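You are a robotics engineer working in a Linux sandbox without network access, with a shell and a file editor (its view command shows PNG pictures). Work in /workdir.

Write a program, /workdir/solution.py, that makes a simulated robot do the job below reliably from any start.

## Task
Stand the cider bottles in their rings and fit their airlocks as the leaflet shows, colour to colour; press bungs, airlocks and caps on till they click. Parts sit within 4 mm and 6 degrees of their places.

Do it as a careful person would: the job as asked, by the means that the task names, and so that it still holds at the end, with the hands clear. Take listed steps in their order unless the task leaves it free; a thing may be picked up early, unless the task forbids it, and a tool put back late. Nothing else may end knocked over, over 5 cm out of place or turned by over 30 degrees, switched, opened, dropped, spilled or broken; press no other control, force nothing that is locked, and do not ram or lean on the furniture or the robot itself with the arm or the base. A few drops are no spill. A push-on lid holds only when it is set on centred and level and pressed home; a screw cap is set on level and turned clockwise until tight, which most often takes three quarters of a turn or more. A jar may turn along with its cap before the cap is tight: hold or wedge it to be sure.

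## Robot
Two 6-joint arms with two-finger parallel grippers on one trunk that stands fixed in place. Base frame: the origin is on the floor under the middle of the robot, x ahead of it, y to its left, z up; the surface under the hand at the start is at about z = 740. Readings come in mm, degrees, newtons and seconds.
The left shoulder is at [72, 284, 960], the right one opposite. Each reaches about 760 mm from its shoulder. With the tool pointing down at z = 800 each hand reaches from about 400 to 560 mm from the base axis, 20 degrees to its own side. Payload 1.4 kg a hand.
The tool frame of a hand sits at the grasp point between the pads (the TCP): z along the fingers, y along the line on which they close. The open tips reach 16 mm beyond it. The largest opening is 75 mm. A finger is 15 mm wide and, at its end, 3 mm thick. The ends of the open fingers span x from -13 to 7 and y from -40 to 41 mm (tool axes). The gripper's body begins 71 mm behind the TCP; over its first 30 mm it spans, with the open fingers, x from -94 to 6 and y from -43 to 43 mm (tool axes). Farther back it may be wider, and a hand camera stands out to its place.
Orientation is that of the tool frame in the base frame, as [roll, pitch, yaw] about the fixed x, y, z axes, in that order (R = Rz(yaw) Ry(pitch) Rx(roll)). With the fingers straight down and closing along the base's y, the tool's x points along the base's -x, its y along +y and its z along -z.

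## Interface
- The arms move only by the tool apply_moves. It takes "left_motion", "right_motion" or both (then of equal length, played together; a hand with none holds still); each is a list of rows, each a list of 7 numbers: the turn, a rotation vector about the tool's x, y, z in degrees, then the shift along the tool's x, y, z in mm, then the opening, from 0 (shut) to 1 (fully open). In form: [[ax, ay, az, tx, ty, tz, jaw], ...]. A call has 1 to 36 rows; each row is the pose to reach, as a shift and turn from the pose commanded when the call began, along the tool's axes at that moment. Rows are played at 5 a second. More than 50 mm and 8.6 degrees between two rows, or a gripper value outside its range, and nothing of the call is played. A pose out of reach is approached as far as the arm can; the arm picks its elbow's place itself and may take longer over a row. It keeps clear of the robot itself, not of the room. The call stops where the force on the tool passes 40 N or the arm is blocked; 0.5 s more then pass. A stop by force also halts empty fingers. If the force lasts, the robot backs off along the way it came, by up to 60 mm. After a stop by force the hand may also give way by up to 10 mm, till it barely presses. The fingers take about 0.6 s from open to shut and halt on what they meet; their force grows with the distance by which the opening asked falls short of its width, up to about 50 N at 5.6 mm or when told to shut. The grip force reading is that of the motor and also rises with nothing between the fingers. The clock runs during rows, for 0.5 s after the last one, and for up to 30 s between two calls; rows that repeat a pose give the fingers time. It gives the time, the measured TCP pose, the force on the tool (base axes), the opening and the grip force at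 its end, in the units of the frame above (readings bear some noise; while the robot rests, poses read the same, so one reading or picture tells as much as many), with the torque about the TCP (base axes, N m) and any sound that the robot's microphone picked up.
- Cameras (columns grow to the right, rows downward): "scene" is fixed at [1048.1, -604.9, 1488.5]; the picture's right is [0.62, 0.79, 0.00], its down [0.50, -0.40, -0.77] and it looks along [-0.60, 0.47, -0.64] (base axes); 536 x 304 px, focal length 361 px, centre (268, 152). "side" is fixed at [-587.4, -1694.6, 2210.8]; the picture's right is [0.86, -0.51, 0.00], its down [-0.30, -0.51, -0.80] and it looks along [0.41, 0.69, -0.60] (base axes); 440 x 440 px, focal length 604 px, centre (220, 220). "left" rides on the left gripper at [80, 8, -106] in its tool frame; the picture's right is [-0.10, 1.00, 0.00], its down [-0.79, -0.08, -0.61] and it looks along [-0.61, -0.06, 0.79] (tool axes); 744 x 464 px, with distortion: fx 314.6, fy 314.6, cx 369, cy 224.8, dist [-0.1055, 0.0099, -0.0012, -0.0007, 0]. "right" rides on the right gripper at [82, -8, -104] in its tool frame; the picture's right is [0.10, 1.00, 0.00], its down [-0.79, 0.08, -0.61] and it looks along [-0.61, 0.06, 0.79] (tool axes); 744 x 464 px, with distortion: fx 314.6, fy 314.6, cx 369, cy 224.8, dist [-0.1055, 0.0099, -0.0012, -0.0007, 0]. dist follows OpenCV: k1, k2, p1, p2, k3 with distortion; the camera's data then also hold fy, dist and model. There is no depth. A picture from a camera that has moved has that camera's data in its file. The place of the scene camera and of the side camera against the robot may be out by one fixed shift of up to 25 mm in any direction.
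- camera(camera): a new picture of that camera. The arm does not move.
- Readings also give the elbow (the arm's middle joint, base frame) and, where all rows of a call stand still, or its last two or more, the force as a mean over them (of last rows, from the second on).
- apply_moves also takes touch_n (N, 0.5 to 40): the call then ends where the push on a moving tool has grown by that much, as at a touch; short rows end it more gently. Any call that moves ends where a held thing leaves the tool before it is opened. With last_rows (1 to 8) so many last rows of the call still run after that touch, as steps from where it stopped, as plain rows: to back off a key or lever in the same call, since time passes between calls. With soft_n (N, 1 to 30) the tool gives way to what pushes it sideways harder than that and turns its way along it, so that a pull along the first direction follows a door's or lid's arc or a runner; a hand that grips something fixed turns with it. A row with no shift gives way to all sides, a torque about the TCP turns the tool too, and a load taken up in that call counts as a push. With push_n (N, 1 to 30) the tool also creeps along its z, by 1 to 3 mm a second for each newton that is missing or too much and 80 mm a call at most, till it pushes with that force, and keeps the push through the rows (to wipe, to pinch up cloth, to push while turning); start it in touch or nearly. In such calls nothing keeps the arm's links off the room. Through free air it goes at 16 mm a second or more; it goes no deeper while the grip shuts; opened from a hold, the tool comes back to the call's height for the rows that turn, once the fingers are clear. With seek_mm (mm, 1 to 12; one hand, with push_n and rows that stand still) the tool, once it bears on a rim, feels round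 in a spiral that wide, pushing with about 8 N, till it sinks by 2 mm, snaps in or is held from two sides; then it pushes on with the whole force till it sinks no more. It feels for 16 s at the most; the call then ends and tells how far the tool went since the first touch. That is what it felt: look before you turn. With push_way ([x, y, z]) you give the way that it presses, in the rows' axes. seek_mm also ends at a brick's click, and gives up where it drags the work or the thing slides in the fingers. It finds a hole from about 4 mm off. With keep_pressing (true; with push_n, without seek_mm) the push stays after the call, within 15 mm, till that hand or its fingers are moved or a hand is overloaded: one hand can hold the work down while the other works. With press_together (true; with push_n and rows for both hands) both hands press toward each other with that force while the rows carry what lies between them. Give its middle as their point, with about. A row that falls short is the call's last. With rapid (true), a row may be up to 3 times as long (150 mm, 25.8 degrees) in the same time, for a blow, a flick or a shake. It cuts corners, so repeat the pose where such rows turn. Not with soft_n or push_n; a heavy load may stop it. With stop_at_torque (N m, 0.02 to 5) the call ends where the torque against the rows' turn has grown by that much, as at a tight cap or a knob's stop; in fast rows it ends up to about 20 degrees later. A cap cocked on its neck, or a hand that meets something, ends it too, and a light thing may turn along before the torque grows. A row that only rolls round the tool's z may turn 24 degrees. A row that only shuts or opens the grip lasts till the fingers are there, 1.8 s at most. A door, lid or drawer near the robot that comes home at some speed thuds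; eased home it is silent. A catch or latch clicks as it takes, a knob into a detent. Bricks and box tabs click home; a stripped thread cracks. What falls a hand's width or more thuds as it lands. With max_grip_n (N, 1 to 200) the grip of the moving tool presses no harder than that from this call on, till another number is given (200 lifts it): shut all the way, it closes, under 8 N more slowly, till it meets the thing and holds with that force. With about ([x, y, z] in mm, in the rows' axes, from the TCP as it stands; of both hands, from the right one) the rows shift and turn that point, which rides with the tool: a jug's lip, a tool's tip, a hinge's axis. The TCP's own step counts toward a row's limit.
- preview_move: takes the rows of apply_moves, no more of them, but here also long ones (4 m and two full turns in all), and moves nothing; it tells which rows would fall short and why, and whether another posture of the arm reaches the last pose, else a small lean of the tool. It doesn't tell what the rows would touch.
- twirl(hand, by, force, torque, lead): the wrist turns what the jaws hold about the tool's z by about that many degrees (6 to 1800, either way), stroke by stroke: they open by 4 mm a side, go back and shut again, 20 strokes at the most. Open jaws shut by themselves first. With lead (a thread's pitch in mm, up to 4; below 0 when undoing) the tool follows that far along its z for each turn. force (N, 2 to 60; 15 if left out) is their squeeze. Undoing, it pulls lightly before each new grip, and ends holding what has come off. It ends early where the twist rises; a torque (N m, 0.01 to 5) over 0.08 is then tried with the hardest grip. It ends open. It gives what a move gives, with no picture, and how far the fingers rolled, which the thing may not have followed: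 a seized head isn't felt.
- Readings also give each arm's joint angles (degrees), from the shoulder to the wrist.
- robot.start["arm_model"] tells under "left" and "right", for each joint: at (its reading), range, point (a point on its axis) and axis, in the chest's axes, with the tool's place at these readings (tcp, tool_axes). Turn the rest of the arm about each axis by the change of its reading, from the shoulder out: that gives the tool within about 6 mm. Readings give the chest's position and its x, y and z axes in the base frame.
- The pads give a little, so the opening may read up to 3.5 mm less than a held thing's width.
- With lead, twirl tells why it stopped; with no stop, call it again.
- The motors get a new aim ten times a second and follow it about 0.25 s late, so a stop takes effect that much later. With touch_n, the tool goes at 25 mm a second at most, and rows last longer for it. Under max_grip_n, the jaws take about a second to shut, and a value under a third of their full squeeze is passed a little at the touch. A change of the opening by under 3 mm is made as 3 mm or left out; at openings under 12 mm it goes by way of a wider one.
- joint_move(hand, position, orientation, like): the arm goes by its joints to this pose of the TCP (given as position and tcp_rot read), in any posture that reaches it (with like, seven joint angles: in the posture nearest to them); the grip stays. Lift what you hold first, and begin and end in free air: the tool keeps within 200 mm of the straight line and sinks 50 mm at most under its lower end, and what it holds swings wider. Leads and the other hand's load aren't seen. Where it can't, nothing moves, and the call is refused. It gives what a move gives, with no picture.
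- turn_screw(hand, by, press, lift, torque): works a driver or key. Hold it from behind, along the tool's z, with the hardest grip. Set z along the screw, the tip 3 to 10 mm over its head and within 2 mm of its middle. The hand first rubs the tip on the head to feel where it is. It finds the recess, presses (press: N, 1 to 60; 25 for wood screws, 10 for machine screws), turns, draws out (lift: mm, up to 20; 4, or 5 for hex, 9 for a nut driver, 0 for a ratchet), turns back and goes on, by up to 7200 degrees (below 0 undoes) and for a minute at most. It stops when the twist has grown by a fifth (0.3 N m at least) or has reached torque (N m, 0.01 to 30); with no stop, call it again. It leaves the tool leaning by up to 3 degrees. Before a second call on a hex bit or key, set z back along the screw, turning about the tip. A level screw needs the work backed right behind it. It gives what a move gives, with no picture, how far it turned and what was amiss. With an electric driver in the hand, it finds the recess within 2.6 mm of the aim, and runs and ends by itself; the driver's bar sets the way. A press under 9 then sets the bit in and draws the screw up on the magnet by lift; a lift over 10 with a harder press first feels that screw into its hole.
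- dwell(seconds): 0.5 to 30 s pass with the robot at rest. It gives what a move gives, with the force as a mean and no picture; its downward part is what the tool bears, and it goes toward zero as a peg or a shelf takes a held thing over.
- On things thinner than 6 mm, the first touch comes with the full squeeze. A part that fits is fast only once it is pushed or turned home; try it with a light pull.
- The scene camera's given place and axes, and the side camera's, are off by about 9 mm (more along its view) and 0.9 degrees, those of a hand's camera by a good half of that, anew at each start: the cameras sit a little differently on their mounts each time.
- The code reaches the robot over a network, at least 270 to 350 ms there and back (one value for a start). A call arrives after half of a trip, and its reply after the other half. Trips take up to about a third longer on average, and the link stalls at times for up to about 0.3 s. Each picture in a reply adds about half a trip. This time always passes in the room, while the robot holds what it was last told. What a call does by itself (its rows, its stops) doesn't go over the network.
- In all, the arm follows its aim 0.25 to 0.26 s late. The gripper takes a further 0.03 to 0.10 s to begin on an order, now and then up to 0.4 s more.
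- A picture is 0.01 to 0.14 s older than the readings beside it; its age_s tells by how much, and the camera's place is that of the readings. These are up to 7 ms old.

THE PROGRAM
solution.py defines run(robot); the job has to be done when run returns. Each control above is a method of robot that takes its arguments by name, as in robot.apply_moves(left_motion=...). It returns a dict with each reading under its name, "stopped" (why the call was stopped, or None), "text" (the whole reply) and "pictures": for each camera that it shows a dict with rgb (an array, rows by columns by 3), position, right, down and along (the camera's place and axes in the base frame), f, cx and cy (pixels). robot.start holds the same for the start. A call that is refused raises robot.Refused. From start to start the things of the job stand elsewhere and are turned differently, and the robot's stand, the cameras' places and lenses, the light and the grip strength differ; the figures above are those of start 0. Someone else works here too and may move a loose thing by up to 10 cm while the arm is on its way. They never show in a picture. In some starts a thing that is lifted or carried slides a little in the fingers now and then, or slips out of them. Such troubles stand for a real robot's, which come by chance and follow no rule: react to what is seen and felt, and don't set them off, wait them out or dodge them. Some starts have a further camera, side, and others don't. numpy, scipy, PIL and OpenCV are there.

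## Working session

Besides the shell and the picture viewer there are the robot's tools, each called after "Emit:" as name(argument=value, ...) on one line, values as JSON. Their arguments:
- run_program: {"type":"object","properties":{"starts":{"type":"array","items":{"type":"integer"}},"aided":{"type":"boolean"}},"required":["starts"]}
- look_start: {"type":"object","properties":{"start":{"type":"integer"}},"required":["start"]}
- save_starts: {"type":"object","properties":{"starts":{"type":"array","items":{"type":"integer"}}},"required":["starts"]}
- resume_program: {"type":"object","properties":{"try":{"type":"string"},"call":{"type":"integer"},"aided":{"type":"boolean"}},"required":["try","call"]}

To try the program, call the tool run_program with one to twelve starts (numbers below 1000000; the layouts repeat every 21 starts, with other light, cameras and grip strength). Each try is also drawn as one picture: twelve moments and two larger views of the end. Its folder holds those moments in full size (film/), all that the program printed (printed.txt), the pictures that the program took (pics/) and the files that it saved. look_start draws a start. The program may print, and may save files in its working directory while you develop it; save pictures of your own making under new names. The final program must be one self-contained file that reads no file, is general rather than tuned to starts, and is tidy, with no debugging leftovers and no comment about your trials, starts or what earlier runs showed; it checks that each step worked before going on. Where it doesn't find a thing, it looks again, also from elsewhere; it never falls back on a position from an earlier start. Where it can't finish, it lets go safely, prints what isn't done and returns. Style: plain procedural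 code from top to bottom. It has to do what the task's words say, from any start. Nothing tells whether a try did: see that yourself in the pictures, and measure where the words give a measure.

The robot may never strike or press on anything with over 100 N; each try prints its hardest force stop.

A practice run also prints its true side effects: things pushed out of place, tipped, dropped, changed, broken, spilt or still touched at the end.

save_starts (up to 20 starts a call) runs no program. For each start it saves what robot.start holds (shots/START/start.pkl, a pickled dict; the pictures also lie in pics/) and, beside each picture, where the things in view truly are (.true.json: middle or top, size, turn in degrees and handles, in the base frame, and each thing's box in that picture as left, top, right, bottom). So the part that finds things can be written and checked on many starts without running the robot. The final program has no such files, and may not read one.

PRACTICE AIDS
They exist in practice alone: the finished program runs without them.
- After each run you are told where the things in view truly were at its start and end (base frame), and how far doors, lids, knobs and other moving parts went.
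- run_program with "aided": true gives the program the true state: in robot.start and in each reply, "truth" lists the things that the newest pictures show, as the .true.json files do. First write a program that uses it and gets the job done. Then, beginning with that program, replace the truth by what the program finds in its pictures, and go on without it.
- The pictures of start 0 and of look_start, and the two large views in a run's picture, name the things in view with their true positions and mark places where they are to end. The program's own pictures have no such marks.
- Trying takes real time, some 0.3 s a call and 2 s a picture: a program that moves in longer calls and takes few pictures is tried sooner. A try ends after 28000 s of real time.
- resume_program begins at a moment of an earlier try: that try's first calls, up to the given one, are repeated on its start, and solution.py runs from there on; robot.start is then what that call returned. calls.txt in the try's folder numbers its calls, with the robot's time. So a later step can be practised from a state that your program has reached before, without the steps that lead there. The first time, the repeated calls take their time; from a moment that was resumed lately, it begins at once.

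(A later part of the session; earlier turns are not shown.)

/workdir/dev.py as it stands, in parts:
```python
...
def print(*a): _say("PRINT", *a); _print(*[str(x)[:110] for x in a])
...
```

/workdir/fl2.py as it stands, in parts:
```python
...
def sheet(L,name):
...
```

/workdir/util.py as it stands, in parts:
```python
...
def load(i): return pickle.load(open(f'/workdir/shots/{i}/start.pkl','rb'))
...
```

Emit:
run_program(starts=[420,421,426,431,435,440,422,429,433], aided=false)

```text
start 420: the program ran to its end; ended at 1298 s after 666 calls; force stops 0; side effects: none; picture: runs/035_start420/film.png
truly, at the start (base frame, mm): red trial bottle middle [316.0, 210.0, 812.0], turned -42.0 degrees; airlock float middle [316.0, -224.0, 762.0], turned 169.0 degrees; green trial bottle middle [641.0, -34.0, 812.0], turned 47.0 degrees; airlock float middle [488.0, -501.0, 762.0], turned 174.0 degrees; blue trial bottle middle [628.0, 107.0, 812.0], turned 46.0 degrees; airlock float middle [739.0, -301.0, 762.0], turned -62.0 degrees; red bung middle [262.0, -297.0, 753.0], turned -41.0 degrees; red airlock middle [524.0, -539.0, 757.0], turned 75.0 degrees; red airlock cap middle [336.0, -394.0, 747.0], turned -163.0 degrees; green bung middle [321.0, -492.0, 753.0], turned -78.0 degrees; green airlock middle [522.0, -249.0, 757.0], turned -110.0 degrees; green airlock cap middle [495.0, -595.0, 747.0], turned 54.0 degrees; blue bung middle [532.0, -426.0, 753.0], turned -126.0 degrees; blue airlock middle [599.0, -146.0, 757.0], turned -10.0 degrees; blue airlock cap middle [463.0, -331.0, 747.0], turned 29.0 degrees; airlock rack middle [610.0, -350.0, 755.0], turned -90.0 degrees
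truly, at the end (base frame, mm): red trial bottle middle [500.0, 49.0, 832.0], turned -56.0 degrees; airlock float middle [502.0, -150.0, 959.0], turned 149.0 degrees; green trial bottle middle [500.0, -50.0, 832.0], turned 52.0 degrees; airlock float middle [500.0, -49.0, 959.0], turned -121.0 degrees; blue trial bottle middle [501.0, -150.0, 832.0], turned 29.0 degrees; airlock float middle [499.0, 49.0, 959.0], turned 20.0 degrees; red bung middle [500.0, 49.0, 906.0], turned -30.0 degrees; red airlock middle [500.0, 49.0, 944.0], turned 24.0 degrees; red airlock cap middle [500.0, 49.0, 983.0], turned -86.0 degrees; green bung middle [500.0, -50.0, 906.0], turned -12.0 degrees; green airlock middle [500.0, -50.0, 944.0], turned 84.0 degrees; green airlock cap middle [500.0, -50.0, 983.0], turned 119.0 degrees; blue bung middle [501.0, -150.0, 906.0], turned -94.0 degrees; blue airlock middle [501.0, -150.0, 944.0], turned 20.0 degrees; blue airlock cap middle [501.0, -150.0, 983.0], turned 52.0 degrees
red bottle: it slipped from the fingers
red bung: it has moved
blue airlock: it slipped from the fingers
All three bottles are fitted.

start 421: the program ran to its end; ended at 1236 s after 665 calls; force stops 0; side effects: none; picture: runs/035_start421/film.png
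truly, at the start (base frame, mm): red trial bottle middle [383.0, 270.0, 812.0], turned 114.0 degrees; airlock float middle [385.0, 109.0, 762.0], turned 156.0 degrees; green trial bottle middle [633.0, 67.0, 812.0], turned -15.0 degrees; airlock float middle [437.0, -283.0, 762.0], turned 41.0 degrees; blue trial bottle middle [666.0, 365.0, 812.0], turned 40.0 degrees; airlock float middle [503.0, -267.0, 762.0], turned 58.0 degrees; red bung middle [576.0, -28.0, 753.0], turned -114.0 degrees; red airlock middle [452.0, -200.0, 757.0], turned -46.0 degrees; red airlock cap middle [372.0, -11.0, 747.0], turned -5.0 degrees; green bung middle [728.0, -132.0, 753.0], turned -27.0 degrees; green airlock middle [400.0, -365.0, 757.0], turned 130.0 degrees; green airlock cap middle [285.0, -328.0, 747.0], turned 9.0 degrees; blue bung middle [694.0, -278.0, 753.0], turned -174.0 degrees; blue airlock middle [339.0, -335.0, 757.0], turned -46.0 degrees; blue airlock cap middle [672.0, -54.0, 747.0], turned 130.0 degrees
truly, at the end (base frame, mm): red trial bottle middle [499.0, 200.0, 832.0], turned 102.0 degrees; airlock float middle [497.0, -1.0, 959.0], turned 136.0 degrees; green trial bottle middle [500.0, 101.0, 832.0], turned -14.0 degrees; airlock float middle [502.0, 99.0, 959.0], turned 59.0 degrees; blue trial bottle middle [500.0, -1.0, 832.0], turned -1.0 degrees; airlock float middle [501.0, 200.0, 959.0], turned 97.0 degrees; red bung middle [499.0, 200.0, 906.0], turned -116.0 degrees; red airlock middle [499.0, 200.0, 944.0], turned -16.0 degrees; red airlock cap middle [499.0, 200.0, 983.0], turned 27.0 degrees; green bung middle [500.0, 101.0, 906.0], turned 8.0 degrees; green airlock middle [500.0, 101.0, 944.0], turned -136.0 degrees; green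 airlock cap middle [500.0, 101.0, 983.0], turned 56.0 degrees; blue bung middle [500.0, -1.0, 906.0], turned -98.0 degrees; blue airlock middle [500.0, -1.0, 944.0], turned 130.0 degrees; blue airlock cap middle [500.0, -1.0, 983.0], turned 143.0 degrees
red airlock: it has moved
red airlock: it has moved
All three bottles are fitted.

start 426: the program ran to its end; ended at 1150 s after 610 calls; force stops 0; side effects: none; picture: runs/035_start426/film.png
truly, at the start (base frame, mm): red trial bottle middle [300.0, 390.0, 812.0], turned -46.0 degrees; airlock float middle [599.0, 64.0, 762.0], turned -158.0 degrees; green trial bottle middle [401.0, 257.0, 812.0], turned 152.0 degrees; airlock float middle [691.0, -13.0, 762.0], turned 84.0 degrees; blue trial bottle middle [698.0, 323.0, 812.0], turned 107.0 degrees; airlock float middle [610.0, -109.0, 762.0], turned 139.0 degrees; red bung middle [452.0, -256.0, 753.0], turned -89.0 degrees; red airlock middle [652.0, -178.0, 757.0], turned -95.0 degrees; red airlock cap middle [518.0, -227.0, 747.0], turned -147.0 degrees; green bung middle [556.0, -467.0, 753.0], turned -137.0 degrees; green airlock middle [502.0, -369.0, 757.0], turned 85.0 degrees; green airlock cap middle [460.0, -497.0, 747.0], turned 53.0 degrees; blue bung middle [442.0, -347.0, 753.0], turned -4.0 degrees; blue airlock middle [689.0, -285.0, 757.0], turned -83.0 degrees; blue airlock cap middle [299.0, -242.0, 747.0], turned 108.0 degrees; airlock rack middle [598.0, -297.0, 755.0], turned -90.0 degrees
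truly, at the end (base frame, mm): red trial bottle middle [501.0, 100.0, 832.0], turned -112.0 degrees; airlock float middle [499.0, -3.0, 959.0], turned -112.0 degrees; green trial bottle middle [500.0, -2.0, 832.0], turned 125.0 degrees; blue trial bottle middle [501.0, -102.0, 832.0], turned 63.0 degrees; airlock float middle [504.0, -101.0, 959.0], turned 112.0 degrees; red bung middle [501.0, 100.0, 906.0], turned -53.0 degrees; red airlock middle [501.0, 100.0, 944.0], turned -170.0 degrees; red airlock cap middle [501.0, 100.0, 983.0], turned -114.0 degrees; green bung middle [500.0, -2.0, 906.0], turned -82.0 degrees; green airlock middle [500.0, -2.0, 944.0], turned -87.0 degrees; green airlock cap middle [500.0, -2.0, 983.0], turned 114.0 degrees; blue bung middle [501.0, -102.0, 906.0], turned 27.0 degrees; blue airlock middle [501.0, -102.0, 944.0], turned 168.0 degrees; blue airlock cap middle [501.0, -102.0, 983.0], turned 79.0 degrees
white float: something is in the way
All three bottles are fitted.

start 431: the program ran to its end; ended at 1140 s after 602 calls; force stops 0; side effects: none; picture: runs/035_start431/film.png
truly, at the start (base frame, mm): red trial bottle middle [500.0, 321.0, 812.0], turned 119.0 degrees; airlock float middle [456.0, -482.0, 762.0], turned 139.0 degrees; green trial bottle middle [604.0, 411.0, 812.0], turned -73.0 degrees; airlock float middle [342.0, -225.0, 762.0], turned 5.0 degrees; blue trial bottle middle [681.0, 137.0, 812.0], turned -54.0 degrees; airlock float middle [320.0, -400.0, 762.0], turned -173.0 degrees; red bung middle [754.0, -285.0, 753.0], turned 109.0 degrees; red airlock middle [483.0, -361.0, 757.0], turned -176.0 degrees; red airlock cap middle [451.0, -229.0, 747.0], turned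 -177.0 degrees; green bung middle [566.0, -329.0, 753.0], turned 58.0 degrees; green airlock middle [619.0, -227.0, 757.0], turned -5.0 degrees; green airlock cap middle [509.0, -557.0, 747.0], turned -62.0 degrees; blue bung middle [539.0, -268.0, 753.0], turned -8.0 degrees; blue airlock middle [367.0, -424.0, 757.0], turned -100.0 degrees; blue airlock cap middle [676.0, -194.0, 747.0], turned 58.0 degrees
truly, at the end (base frame, mm): red trial bottle middle [549.0, 49.0, 832.0], turned 89.0 degrees; airlock float middle [549.0, 49.0, 959.0], turned 178.0 degrees; green trial bottle middle [550.0, -51.0, 832.0], turned -120.0 degrees; blue trial bottle middle [549.0, -151.0, 832.0], turned -107.0 degrees; airlock float middle [547.0, -150.0, 959.0], turned -114.0 degrees; red bung middle [549.0, 49.0, 906.0], turned 145.0 degrees; red airlock middle [549.0, 49.0, 944.0], turned -152.0 degrees; red airlock cap middle [549.0, 49.0, 983.0], turned -149.0 degrees; green bung middle [550.0, -51.0, 906.0], turned 88.0 degrees; green airlock middle [550.0, -51.0, 944.0], turned -135.0 degrees; green airlock cap middle [550.0, -51.0, 983.0], turned -4.0 degrees; blue bung middle [549.0, -151.0, 906.0], turned 5.0 degrees; blue airlock middle [549.0, -151.0, 944.0], turned -163.0 degrees; blue airlock cap middle [549.0, -151.0, 983.0], turned 55.0 degrees
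white float: it lies badly in the fingers
All three bottles are fitted.

start 435: the program ran to its end; ended at 1222 s after 671 calls; force stops 0; side effects: none; picture: runs/035_start435/film.png
truly, at the start (base frame, mm): red trial bottle middle [386.0, 257.0, 812.0], turned -85.0 degrees; airlock float middle [710.0, -216.0, 762.0], turned -72.0 degrees; green trial bottle middle [644.0, -39.0, 812.0], turned -142.0 degrees; airlock float middle [437.0, -245.0, 762.0], turned -77.0 degrees; blue trial bottle middle [624.0, 81.0, 812.0], turned -90.0 degrees; airlock float middle [697.0, -117.0, 762.0], turned -122.0 degrees; red bung middle [720.0, -417.0, 753.0], turned -53.0 degrees; red airlock middle [590.0, -154.0, 757.0], turned -4.0 degrees; red airlock cap middle [329.0, -166.0, 747.0], turned -23.0 degrees; green bung middle [652.0, -175.0, 753.0], turned -172.0 degrees; green airlock middle [536.0, -448.0, 757.0], turned 6.0 degrees; green airlock cap middle [492.0, -462.0, 747.0], turned -111.0 degrees; blue bung middle [418.0, -416.0, 753.0], turned -42.0 degrees; blue airlock middle [415.0, -548.0, 757.0], turned 32.0 degrees; blue airlock cap middle [379.0, -92.0, 747.0], turned -53.0 degrees; airlock rack middle [610.0, -350.0, 755.0], turned -90.0 degrees
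truly, at the end (base frame, mm): red trial bottle middle [500.0, 49.0, 832.0], turned -107.0 degrees; airlock float middle [500.0, -50.0, 959.0], turned -54.0 degrees; green trial bottle middle [500.0, -51.0, 832.0], turned -136.0 degrees; airlock float middle [499.0, -151.0, 959.0], turned -69.0 degrees; blue trial bottle middle [499.0, -151.0, 832.0], turned -95.0 degrees; airlock float middle [500.0, 50.0, 959.0], turned -130.0 degrees; red bung middle [500.0, 49.0, 906.0], turned -4.0 degrees; red airlock middle [500.0, 49.0, 944.0], turned -120.0 degrees; red airlock cap middle [500.0, 49.0, 983.0], turned 7.0 degrees; green bung middle [500.0, -51.0, 906.0], turned -166.0 degrees; green airlock middle [500.0, -51.0, 944.0], turned -90.0 degrees; green airlock cap middle [500.0, -51.0, 983.0], turned -60.0 degrees; blue bung middle [499.0, -151.0, 906.0], turned -5.0 degrees; blue airlock middle [499.0, -151.0, 944.0], turned -33.0 degrees; blue airlock cap middle [499.0, -151.0, 983.0], turned -66.0 degrees
red airlock: it has moved
blue airlock: it slipped from the fingers
All three bottles are fitted.

start 440: the program ran to its end; ended at 1863 s after 990 calls; force stops 0; side effects: none; picture: runs/035_start440/film.png
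truly, at the start (base frame, mm): red trial bottle middle [477.0, 330.0, 812.0], turned 156.0 degrees; airlock float middle [706.0, -69.0, 762.0], turned 98.0 degrees; green trial bottle middle [364.0, 179.0, 812.0], turned 60.0 degrees; airlock float middle [637.0, 36.0, 762.0], turned -93.0 degrees; blue trial bottle middle [616.0, 133.0, 812.0], turned -61.0 degrees; airlock float middle [279.0, -333.0, 762.0], turned 175.0 degrees; red bung middle [635.0, -102.0, 753.0], turned 169.0 degrees; red airlock middle [568.0, -406.0, 757.0], turned 13.0 degrees; red airlock cap middle [309.0, -57.0, 747.0], turned -40.0 degrees; green bung middle [681.0, -489.0, 753.0], turned -74.0 degrees; green airlock middle [447.0, -449.0, 757.0], turned 19.0 degrees; green airlock cap middle [367.0, -346.0, 747.0], turned -127.0 degrees; blue bung middle [490.0, -554.0, 753.0], turned 2.0 degrees; blue airlock middle [374.0, -353.0, 771.0], turned 130.0 degrees; blue airlock cap middle [350.0, 70.0, 747.0], turned 81.0 degrees; airlock rack middle [613.0, -329.0, 755.0], turned -86.0 degrees
truly, at the end (base frame, mm): red trial bottle middle [499.0, 99.0, 832.0], turned 128.0 degrees; airlock float middle [502.0, -98.0, 959.0], turned 137.0 degrees; green trial bottle middle [498.0, 0.0, 832.0], turned 37.0 degrees; airlock float middle [500.0, 99.0, 959.0], turned -41.0 degrees; blue trial bottle middle [500.0, -100.0, 832.0], turned -87.0 degrees; airlock float middle [500.0, 0.0, 959.0], turned -149.0 degrees; red bung middle [499.0, 99.0, 906.0], turned 174.0 degrees; red airlock middle [499.0, 99.0, 944.0], turned 153.0 degrees; red airlock cap middle [499.0, 99.0, 983.0], turned -10.0 degrees; green bung middle [498.0, 0.0, 906.0], turned -34.0 degrees; green airlock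 middle [498.0, 0.0, 944.0], turned -119.0 degrees; green airlock cap middle [498.0, 0.0, 983.0], turned -84.0 degrees; blue bung middle [500.0, -100.0, 906.0], turned 92.0 degrees; blue airlock middle [500.0, -100.0, 944.0], turned -122.0 degrees; blue airlock cap middle [500.0, -100.0, 983.0], turned 53.0 degrees
blue bung: it slipped from the fingers
blue airlock: it slipped from the fingers
white float: it slipped from the fingers
white float: it has moved
white float: it does not go in
white float: it does not go in
white float: it is not in its cup
All three bottles are fitted.

start 422: the program ran to its end; ended at 1224 s after 654 calls; force stops 0; side effects: none; picture: runs/035_start422/film.png
truly, at the start (base frame, mm): red trial bottle middle [652.0, 566.0, 812.0], turned 3.0 degrees; airlock float middle [710.0, 194.0, 762.0], turned 17.0 degrees; green trial bottle middle [315.0, 297.0, 812.0], turned -94.0 degrees; airlock float middle [415.0, 122.0, 762.0], turned -8.0 degrees; blue trial bottle middle [375.0, 572.0, 812.0], turned -60.0 degrees; airlock float middle [585.0, 269.0, 762.0], turned -3.0 degrees; red bung middle [609.0, -137.0, 753.0], turned -59.0 degrees; red airlock middle [635.0, 155.0, 757.0], turned -158.0 degrees; red airlock cap middle [327.0, 11.0, 747.0], turned 59.0 degrees; green bung middle [443.0, -168.0, 753.0], turned -64.0 degrees; green airlock middle [638.0, -220.0, 757.0], turned -63.0 degrees; green airlock cap middle [320.0, 140.0, 747.0], turned -121.0 degrees; blue bung middle [489.0, -104.0, 753.0], turned 65.0 degrees; blue airlock middle [409.0, 203.0, 757.0], turned -126.0 degrees; blue airlock cap middle [645.0, 331.0, 747.0], turned 136.0 degrees; airlock rack middle [610.0, 0.0,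 755.0], turned -90.0 degrees
truly, at the end (base frame, mm): red trial bottle middle [500.0, 399.0, 832.0], turned -8.0 degrees; airlock float middle [501.0, 399.0, 959.0], turned 42.0 degrees; green trial bottle middle [500.0, 299.0, 832.0], turned -113.0 degrees; airlock float middle [499.0, 197.0, 959.0], turned -14.0 degrees; blue trial bottle middle [500.0, 199.0, 832.0], turned -113.0 degrees; airlock float middle [500.0, 299.0, 959.0], turned 1.0 degrees; red bung middle [500.0, 399.0, 906.0], turned -8.0 degrees; red airlock middle [500.0, 399.0, 944.0], turned -150.0 degrees; red airlock cap middle [500.0, 399.0, 983.0], turned 120.0 degrees; green bung middle [500.0, 299.0, 906.0], turned -14.0 degrees; green airlock middle [500.0, 299.0, 944.0], turned -169.0 degrees; green airlock cap middle [500.0, 299.0, 983.0], turned -89.0 degrees; blue bung middle [500.0, 199.0, 906.0], turned 100.0 degrees; blue airlock middle [500.0, 199.0, 944.0], turned -173.0 degrees; blue airlock cap middle [500.0, 199.0, 983.0], turned 120.0 degrees
All three bottles are fitted.

start 429: the program ran to its end; ended at 1292 s after 649 calls; force stops 0; side effects: none; picture: runs/035_start429/film.png
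truly, at the start (base frame, mm): red trial bottle middle [308.0, 357.0, 812.0], turned 43.0 degrees; airlock float middle [593.0, 228.0, 762.0], turned -39.0 degrees; green trial bottle middle [421.0, 272.0, 812.0], turned -125.0 degrees; airlock float middle [595.0, -16.0, 762.0], turned 85.0 degrees; blue trial bottle middle [365.0, 156.0, 812.0], turned -176.0 degrees; airlock float middle [710.0, -34.0, 762.0], turned 113.0 degrees; red bung middle [542.0, -431.0, 753.0], turned -129.0 degrees; red airlock middle [469.0, -431.0, 757.0], turned -168.0 degrees; red airlock cap middle [434.0, -288.0, 747.0], turned 81.0 degrees; green bung middle [683.0, -269.0, 753.0], turned -126.0 degrees; green airlock middle [552.0, -303.0, 757.0], turned 151.0 degrees; green airlock cap middle [359.0, 38.0, 747.0], turned -154.0 degrees; blue bung middle [678.0, 39.0, 753.0], turned 162.0 degrees; blue airlock middle [426.0, -196.0, 757.0], turned -142.0 degrees; blue airlock cap middle [282.0, -67.0, 747.0], turned -26.0 degrees
truly, at the end (base frame, mm): red trial bottle middle [501.0, 199.0, 832.0], turned -2.0 degrees; airlock float middle [498.0, 3.0, 959.0], turned -14.0 degrees; green trial bottle middle [500.0, 100.0, 832.0], turned -145.0 degrees; airlock float middle [499.0, 102.0, 959.0], turned 69.0 degrees; blue trial bottle middle [500.0, 1.0, 832.0], turned 174.0 degrees; airlock float middle [502.0, 200.0, 959.0], turned 173.0 degrees; red bung middle [501.0, 199.0, 906.0], turned -40.0 degrees; red airlock middle [501.0, 199.0, 944.0], turned 166.0 degrees; red airlock cap middle [501.0, 199.0, 983.0], turned 125.0 degrees; green bung middle [500.0, 100.0, 906.0], turned -103.0 degrees; green airlock middle [500.0, 100.0, 944.0], turned 166.0 degrees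; green airlock cap middle [500.0, 100.0, 983.0], turned -136.0 degrees; blue bung middle [500.0, 1.0, 906.0], turned 166.0 degrees; blue airlock middle [500.0, 1.0, 944.0], turned -144.0 degrees; blue airlock cap middle [500.0, 1.0, 983.0], turned 9.0 degrees
red airlock: it slipped from the fingers
All three bottles are fitted.

start 433: the program ran to its end; ended at 1284 s after 651 calls; force stops 0; side effects: none; picture: runs/035_start433/film.png
truly, at the start (base frame, mm): red trial bottle middle [390.0, 376.0, 812.0], turned -118.0 degrees; airlock float middle [707.0, -4.0, 762.0], turned -167.0 degrees; green trial bottle middle [745.0, 402.0, 812.0], turned -91.0 degrees; airlock float middle [593.0, 29.0, 762.0], turned 72.0 degrees; blue trial bottle middle [653.0, 155.0, 812.0], turned -23.0 degrees; airlock float middle [541.0, -466.0, 762.0], turned 99.0 degrees; red bung middle [312.0, -196.0, 753.0], turned -140.0 degrees; red airlock middle [461.0, -353.0, 757.0], turned 8.0 degrees; red airlock cap middle [393.0, -135.0, 747.0], turned 20.0 degrees; green bung middle [458.0, -161.0, 753.0], turned -125.0 degrees; green airlock middle [689.0, -276.0, 757.0], turned -145.0 degrees; green airlock cap middle [389.0, -361.0, 747.0], turned -111.0 degrees; blue bung middle [491.0, -293.0, 753.0], turned 2.0 degrees; blue airlock middle [703.0, -186.0, 757.0], turned 23.0 degrees; blue airlock cap middle [324.0, -2.0, 747.0], turned 42.0 degrees; airlock rack middle [610.0, -200.0, 755.0], turned -90.0 degrees
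truly, at the end (base frame, mm): red trial bottle middle [499.0, 199.0, 832.0], turned -145.0 degrees; airlock float middle [498.0, 0.0, 959.0], turned 165.0 degrees; green trial bottle middle [500.0, 99.0, 832.0], turned -124.0 degrees; airlock float middle [499.0, 199.0, 959.0], turned 28.0 degrees; blue trial bottle middle [500.0, 0.0, 832.0], turned -48.0 degrees; red bung middle [499.0, 199.0, 906.0], turned -89.0 degrees; red airlock middle [499.0, 199.0, 944.0], turned 41.0 degrees; red airlock cap middle [499.0, 199.0, 983.0], turned 61.0 degrees; green bung middle [500.0, 99.0, 906.0], turned -97.0 degrees; green airlock middle [500.0, 99.0, 944.0], turned 145.0 degrees; green airlock cap middle [500.0, 99.0, 983.0], turned -59.0 degrees; blue bung middle [500.0, 0.0, 906.0], turned 35.0 degrees; blue airlock middle [500.0, 0.0, 944.0], turned 162.0 degrees; blue airlock cap middle [500.0, 0.0, 983.0], turned 27.0 degrees
white float: it slipped from the fingers
All three bottles are fitted.
```

```bash
cd /workdir && ls runs/035_start426 runs/035_start426/film; ls runs/035_start426/pics | tail -8; ls runs/035_start426/pics | wc -l; tail -3 runs/035_start426/calls.txt | cut -c1-200; cat util.py | head -30
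```

```text
runs/035_start426:
calls.txt
film
film.png
pics
printed.txt
solution.py

runs/035_start426/film:
00_0s.png
01_39s.png
02_95s.png
03_143s.png
04_202s.png
05_285s.png
06_396s.png
07_546s.png
08_754s.png
09_883s.png
10_1034s.png
11_1150s.png
641_right.json
641_right.png
643_right.json
643_right.png
648_right.json
648_right.png
652_right.json
652_right.png
276
608 1143.3 s apply_moves
609 1144.8 s apply_moves
610 1149.9 s apply_moves
import pickle, json, glob, numpy as np
def load(i): return pickle.load(open(f'/workdir/shots/{i}/start.pkl','rb'))
def truth(i):
    out={}
    for f in glob.glob(f'/workdir/shots/{i}/pics/*.true.json'):
        for t in json.load(open(f))['things']:
            out[(t['name'],tuple(t['centre']))]=t
    return sorted(out.values(),key=lambda t:t['name'])
from PIL import Image, ImageDraw
def sheet(ims,path,cols=2,labels=None):
    ims=[Image.fromarray(np.ascontiguousarray(i)) if isinstance(i,np.ndarray) else i for i in ims]
    w=max(i.width for i in ims);h=max(i.height for i in ims)
    W=Image.new('RGB',(w*cols,h*((len(ims)+cols-1)//cols)))
    for k,i in enumerate(ims):
        i=i.copy()
        if labels: ImageDraw.Draw(i).text((3,3),str(labels[k]),fill='yellow')
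        W.paste(i,(w*(k%cols),h*(k//cols)))
    W.save(path)
def log(run): return pickle.load(open(f'/workdir/runs/{run}/log.pkl','rb'))
import os
def survey(i):
    n=105+i
    return log([d for d in (f'017_start{n}',f'018_start{n}',f'019_start{n}') if os.path.isdir('/workdir/runs/'+d)][0])
def scatter(series,xlim,ylim,size=(300,300),step=(1,.5)):
    import cv2
    im=np.full((size[1],size[0],3),255,np.uint8); f=lambda x,y:(int((x-xlim[0])/(xlim[1]-xlim[0])*size[0]),int((ylim[1]-y)/(ylim[1]-ylim[0])*size[1]))
    for x in np.arange(np.ceil(xlim[0]/step[0]),xlim[1]/step[0])*step[0]: cv2.line(im,f(x,ylim[0]),f(x,ylim[1]),(120,)*3 if abs(x)<1e-9 else (220,)*3)
    for y in np.arange(np.ceil(ylim[0]/step[1]),ylim[1]/step[1])*step[1]: cv2.line(im,f(xlim[0],y),f(xlim[1],y),(120,)*3 if abs(y)<1e-9 else (220,)*3)
    for xs,ys,col in series:
        for x,y in zip(xs,ys): cv2.circle(im,f(x,y),1,col,-1)
```

View /workdir/runs/035_start426/film.png

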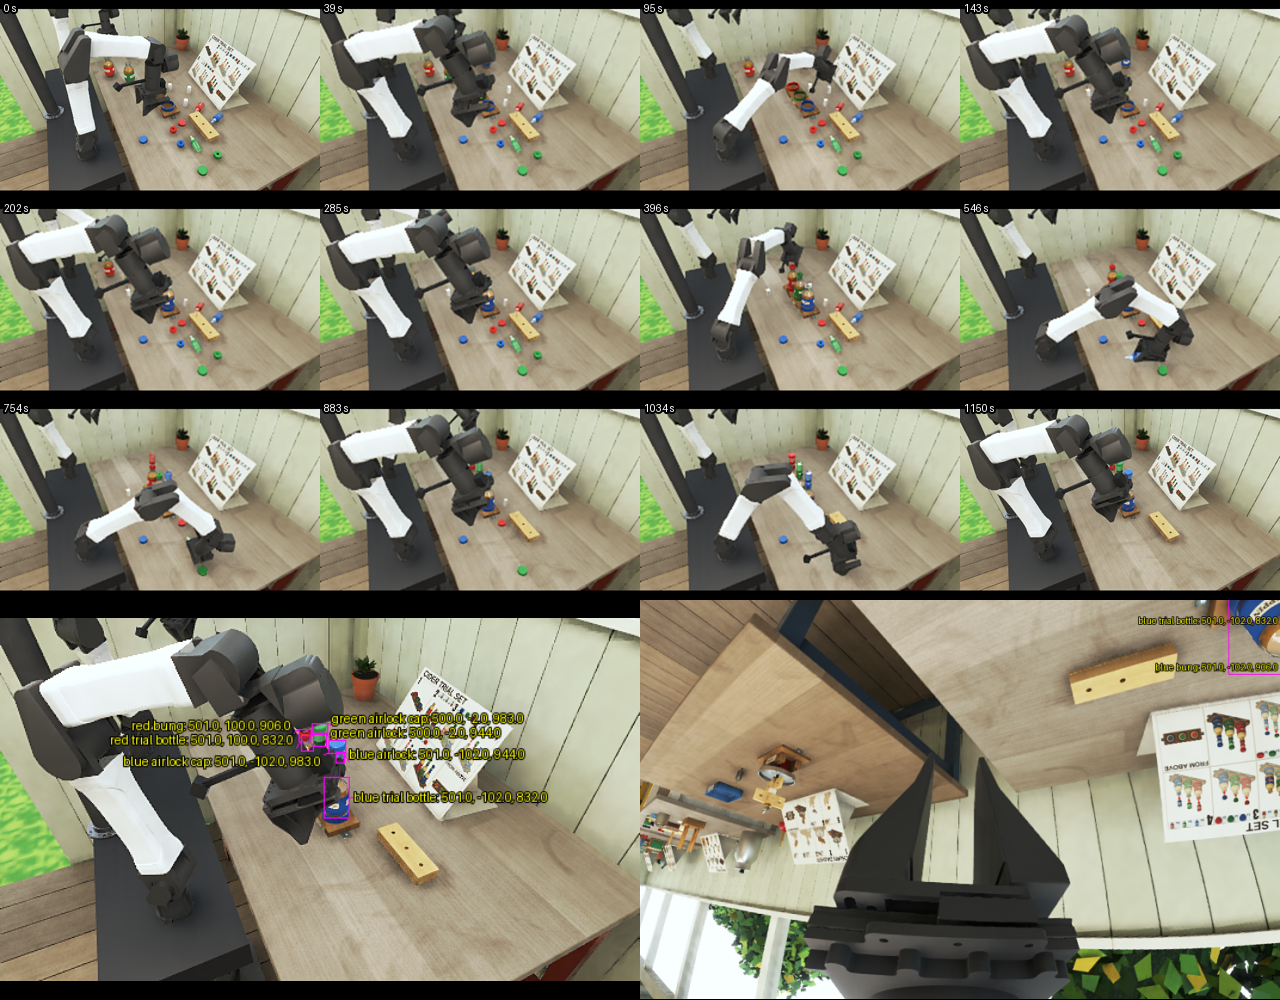

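```bash
cd /workdir && cat runs/035_start426/pics/652_right.json | cut -c1-400; cat > cups.py <<'E'
"""cups.py RUN:x,y ...: for each given stack, crops of its cup from the last close pictures"""
import sys,glob,json,numpy as np,cv2,util
ims=[];labs=[]
for a in sys.argv[1:]:
    run,xy=a.split(':'); P=np.r_[eval(xy),975.]; row=[]
    for f in sorted(glob.glob(f'runs/{run}/pics/*.json'),key=lambda f:int(f.split('/')[-1].split('_')[0])):
        d=json.load(open(f))
        if 'dist' not in d: continue
        R=np.array([d['right'],d['down'],d['along']]); l=R@(P-d['position'])
        if not 40<l[2]<260 or d['position'][2]<1030: continue
        uv=cv2.projectPoints(l[None],np.zeros(3),np.zeros(3),np.array([[d['f'],0,d['cx']],[0,d['fy'],d['cy']],[0,0,1.]]),np.array(d['dist'],float))[0].ravel()
        if not(60<uv[0]<680 and 40<uv[1]<330) or np.hypot(l[0],l[1])>1.3*l[2]: continue
        im=cv2.imread(f[:-4]+'png')[...,::-1]; r=int(50*d['f']/l[2])
        row.append((cv2.resize(cv2.getRectSubPix(np.ascontiguousarray(im),(2*r,2*r),tuple(map(float,uv))),(130,130),interpolation=cv2.INTER_AREA),run[-3:]+' '+f.split('/')[-1][:5]))
    row=row[-20:][::2]; row+=[(np.zeros((130,130,3),np.uint8),'')]*(10-len(row))
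    ims+=[r[0] for r in row]; labs+=[r[1] for r in row]
util.sheet(ims,'view/a.png',10,labs)
E
python cups.py 035_start426:501,100 035_start431:550,-51 035_start433:500,99
```

```text
{"position": [393.5, -149.2, 1089.0], "right": [-0.4979, 0.8638, -0.0775], "down": [0.3195, 0.2658, 0.9095], "along": [0.8063, 0.4281, -0.4084], "f": 314.6, "cx": 369.0, "cy": 224.8, "fy": 314.6, "dist": [-0.1055, 0.0099, -0.0012, -0.0007, 0], "model": "radial", "age_s": 0.038}
```

View /workdir/view/a.png

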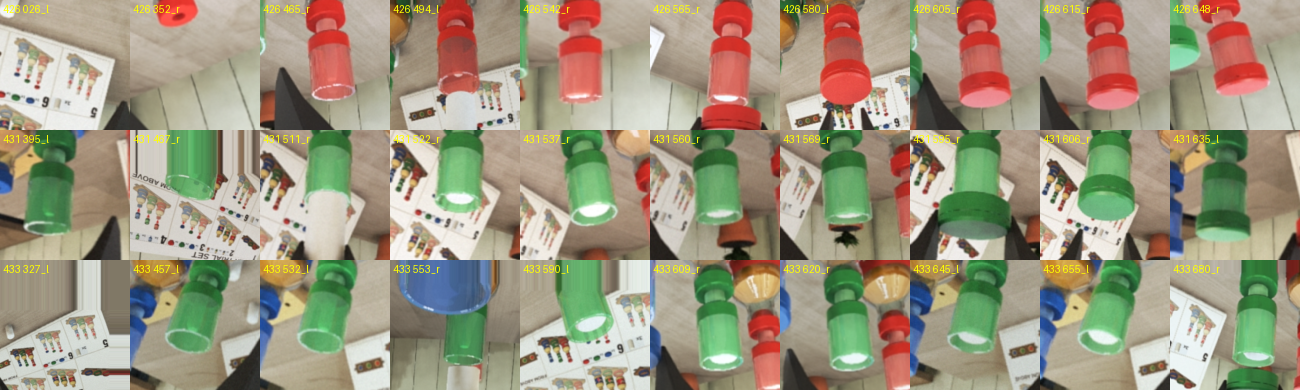

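```bash
cd /workdir && cat > fo.py <<'E'
import sys,glob,pickle,numpy as np
out=[]
for pre in sys.argv[1:]:
  for d in sorted(glob.glob(f'runs/{pre}*')):
    start,LOG=pickle.load(open(d+'/log.pkl','rb')); last={}; hist={}
    for n,(k,r) in enumerate(LOG):
        T=r.get('truth') or []
        for t in T:
            if not t['name'].endswith('float'): last[t['name']]=t
        for t in T:
            if t['name'].endswith('float') and abs(t['centre'][2]-959)<2.5:
                for c in('red','green','blue'):
                    a=last.get(c+' airlock')
                    if a and np.hypot(*np.subtract(t['centre'],a['centre'])[:2])<8:
                        hist.setdefault(c,[]).append((np.subtract(t['centre'],a['centre'])[:2],t['tilt'],t['centre'],last[c+' trial bottle']['centre']))
    for c,h in hist.items():
        out.append((d[-3:],c[0],np.hypot(*h[0][0]),np.hypot(*h[-1][0]),h[-1][1],*h[-1][0]))
A=np.array([o[2:] for o in out],float); print(len(A)); print('first',np.sort(A[:,0]).round(1)[::4]); print('last',np.sort(A[:,1]).round(1)); print('tilt',np.sort(A[:,2])[::-1][:12])
print([t for t in T][:2])
E
python fo.py 032 033 034; python -c "
import json;d=json.load(open('/workdir/shots/0/pics/000_scene.true.json'));print({k:v for k,v in d.items() if k!='things'});print([t['name'] for t in d['things']])" | cut -c1-1500
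```

```text
74
first [0.  0.  1.  1.  1.  1.  1.  1.  1.4 1.4 1.4 1.4 2.  2.  2.  2.2 2.2 3.
 3.6]
last [0.  0.  0.  0.  0.  0.  1.  1.  1.  1.  1.  1.  1.  1.  1.  1.  1.  1.
 1.  1.  1.  1.  1.  1.  1.  1.  1.  1.  1.4 1.4 1.4 1.4 1.4 1.4 1.4 1.4
 1.4 1.4 1.4 1.4 1.4 1.4 1.4 1.4 2.  2.  2.  2.  2.  2.  2.  2.  2.  2.
 2.  2.  2.  2.  2.2 2.2 2.2 2.2 2.2 2.2 2.2 2.2 2.8 2.8 2.8 2.8 3.2 3.2
 3.2 3.2]
tilt [0. 0. 0. 0. 0. 0. 0. 0. 0. 0. 0. 0.]
[{'name': 'red trial bottle', 'centre': [500.0, 399.0, 832.0], 'size': [66.0, 66.0, 145.0], 'yaw': -14.0, 'tilt': 0, 'foot_top_z': [760.0, 905.0]}, {'name': 'airlock float', 'centre': [498.0, 198.0, 959.0], 'size': [22.0, 22.0, 44.0], 'yaw': -95.0, 'tilt': 0, 'foot_top_z': [937.0, 981.0]}]
{'time_s': 0.0}
['red trial bottle', 'airlock float', 'green trial bottle', 'airlock float', 'blue trial bottle', 'airlock float', 'red bung', 'red airlock', 'red airlock cap', 'green bung', 'green airlock', 'green airlock cap', 'blue bung', 'blue airlock', 'blue airlock cap', 'airlock rack']
```

```bash
cd /workdir && cat > ps.py <<'E'
"""ps.py RUN from to [step] [scale]: sheet of a run's own pictures (turned upright)"""
import sys,glob,cv2,util,numpy as np
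run,a,b=sys.argv[1],int(sys.argv[2]),int(sys.argv[3]); step=int(sys.argv[4]) if len(sys.argv)>4 else 1; s=float(sys.argv[5]) if len(sys.argv)>5 else .3
F=[f for f in sorted(glob.glob(f'runs/{run}/pics/*.png'),key=lambda f:int(f.split('/')[-1].split('_')[0])) if a<=int(f.split('/')[-1].split('_')[0])<=b][::step]
ims=[cv2.resize(cv2.imread(f)[::-1,::-1,::-1],None,fx=s,fy=s,interpolation=cv2.INTER_AREA) for f in F]
util.sheet(ims,'view/a.png',int(1800/(744*s)),[f.split('/')[-1][:5] for f in F]); print(len(F))
E
ls runs/035_start440/pics/*.png | wc -l; ls runs/035_start440/pics | sort -n | tail -1; python ps.py 035_start440 520 960 1 0.24
```

```text
233
1033_right.png
91
```

View /workdir/view/a.png

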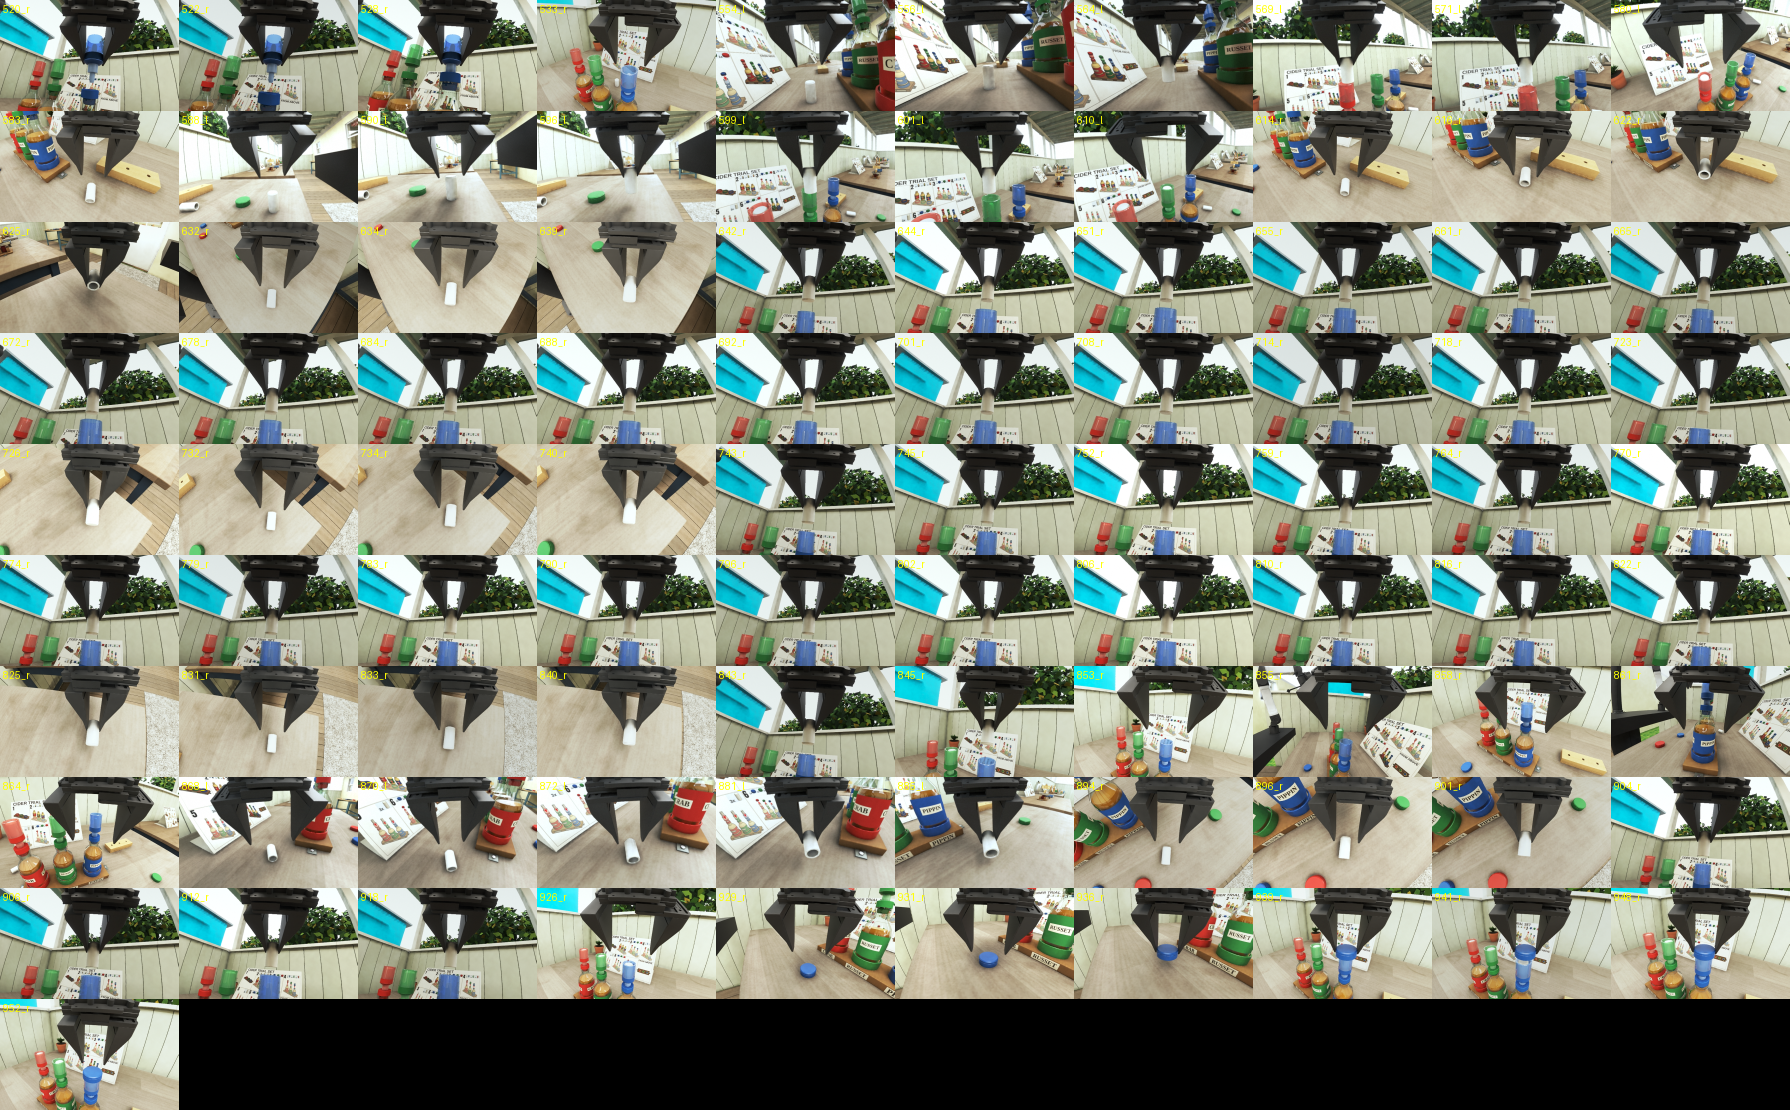

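```bash
cd /workdir && python - <<'E'
import cv2,util,json,numpy as np
N=[639,642,644,684,740,745,790,840,843,845,901,906,913,918]
ims=[]
for n in N:
    im=cv2.imread(f'runs/035_start440/pics/{n}_right.png')[::-1,::-1,::-1]
    ims.append(np.ascontiguousarray(im[150:464,260:500]))
    d=json.load(open(f'runs/035_start440/pics/{n}_right.json')); print(n,d['position'],np.round(d['along'],2))
util.sheet(ims,'view/a.png',7,N)
E
```

```text
639 [307.6, -565.2, 912.9] [ 0.25  0.37 -0.9 ]
642 [368.3, -180.0, 965.4] [0.77 0.44 0.46]
644 [394.5, -166.8, 966.2] [0.77 0.45 0.45]
684 [396.7, -166.7, 965.6] [0.76 0.44 0.47]
740 [278.4, -538.0, 925.2] [ 0.28 -0.16 -0.94]
745 [383.2, -172.8, 988.3] [0.82 0.48 0.3 ]
790 [383.3, -171.6, 983.5] [0.83 0.47 0.32]
840 [318.4, -498.2, 926.7] [ 0.11 -0.3  -0.95]
843 [365.0, -181.4, 978.3] [0.8  0.48 0.37]
845 [381.2, -174.7, 1051.8] [ 0.86  0.5  -0.02]
901 [326.3, -143.0, 928.6] [ 0.23 -0.09 -0.97]
906 [386.0, -173.6, 992.0] [0.83 0.48 0.28][ WARN:0@0.163] global loadsave.cpp:275 findDecoder imread_('runs/035_start440/pics/913_right.png'): can't open/read file: check file path/integrity
Traceback (most recent call last):
  File "<stdin>", line 5, in <module>
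TypeError: 'NoneType' object is not subscriptable
```

View /workdir/view/a.png

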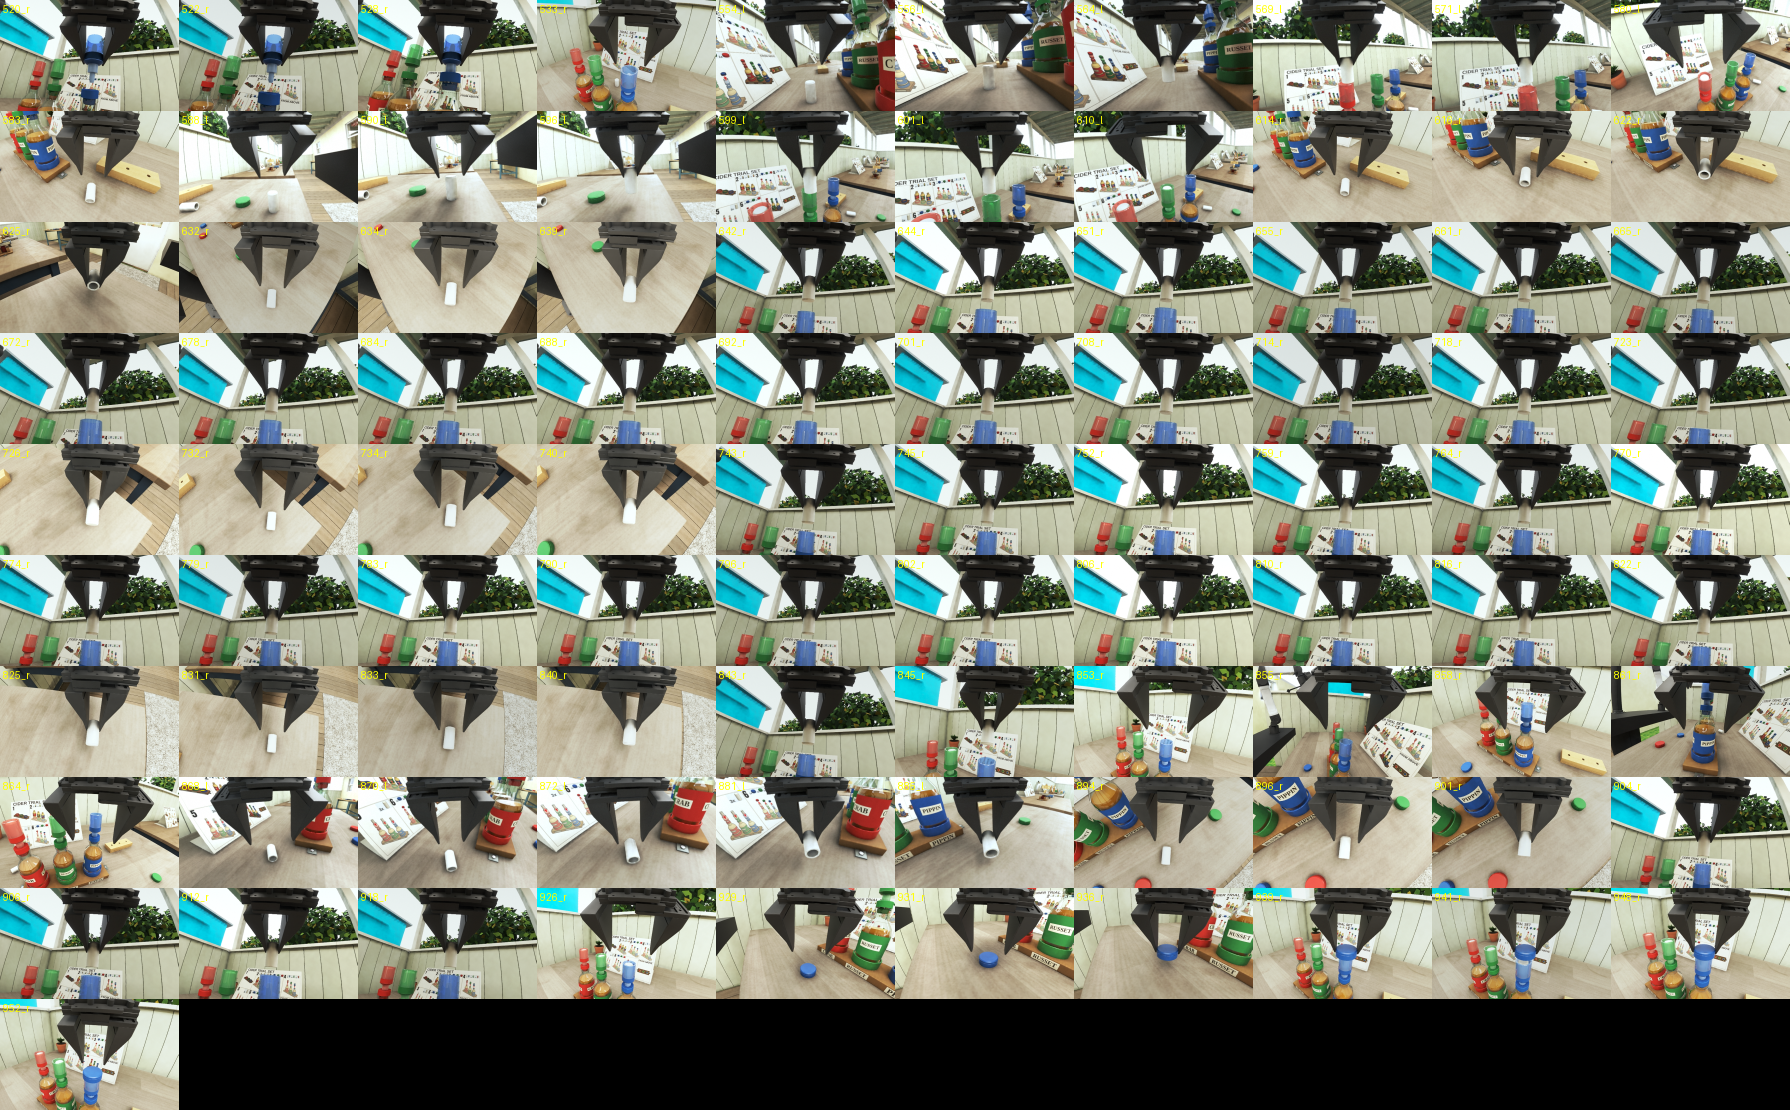

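```bash
cd /workdir && python - <<'E'
import cv2,util,json,numpy as np,glob
have=sorted(int(f.split('/')[-1].split('_')[0]) for f in glob.glob('runs/035_start440/pics/*_right.png'))
N=[639,642,644,684,740,745,790,840,843,845,901]+[n for n in have if 905<n<920]
ims=[np.ascontiguousarray(cv2.imread(f'runs/035_start440/pics/{n}_right.png')[::-1,::-1,::-1][150:464,260:500]) for n in N]
util.sheet(ims,'view/b.png',7,N)
E
```

```text
(no output)
```

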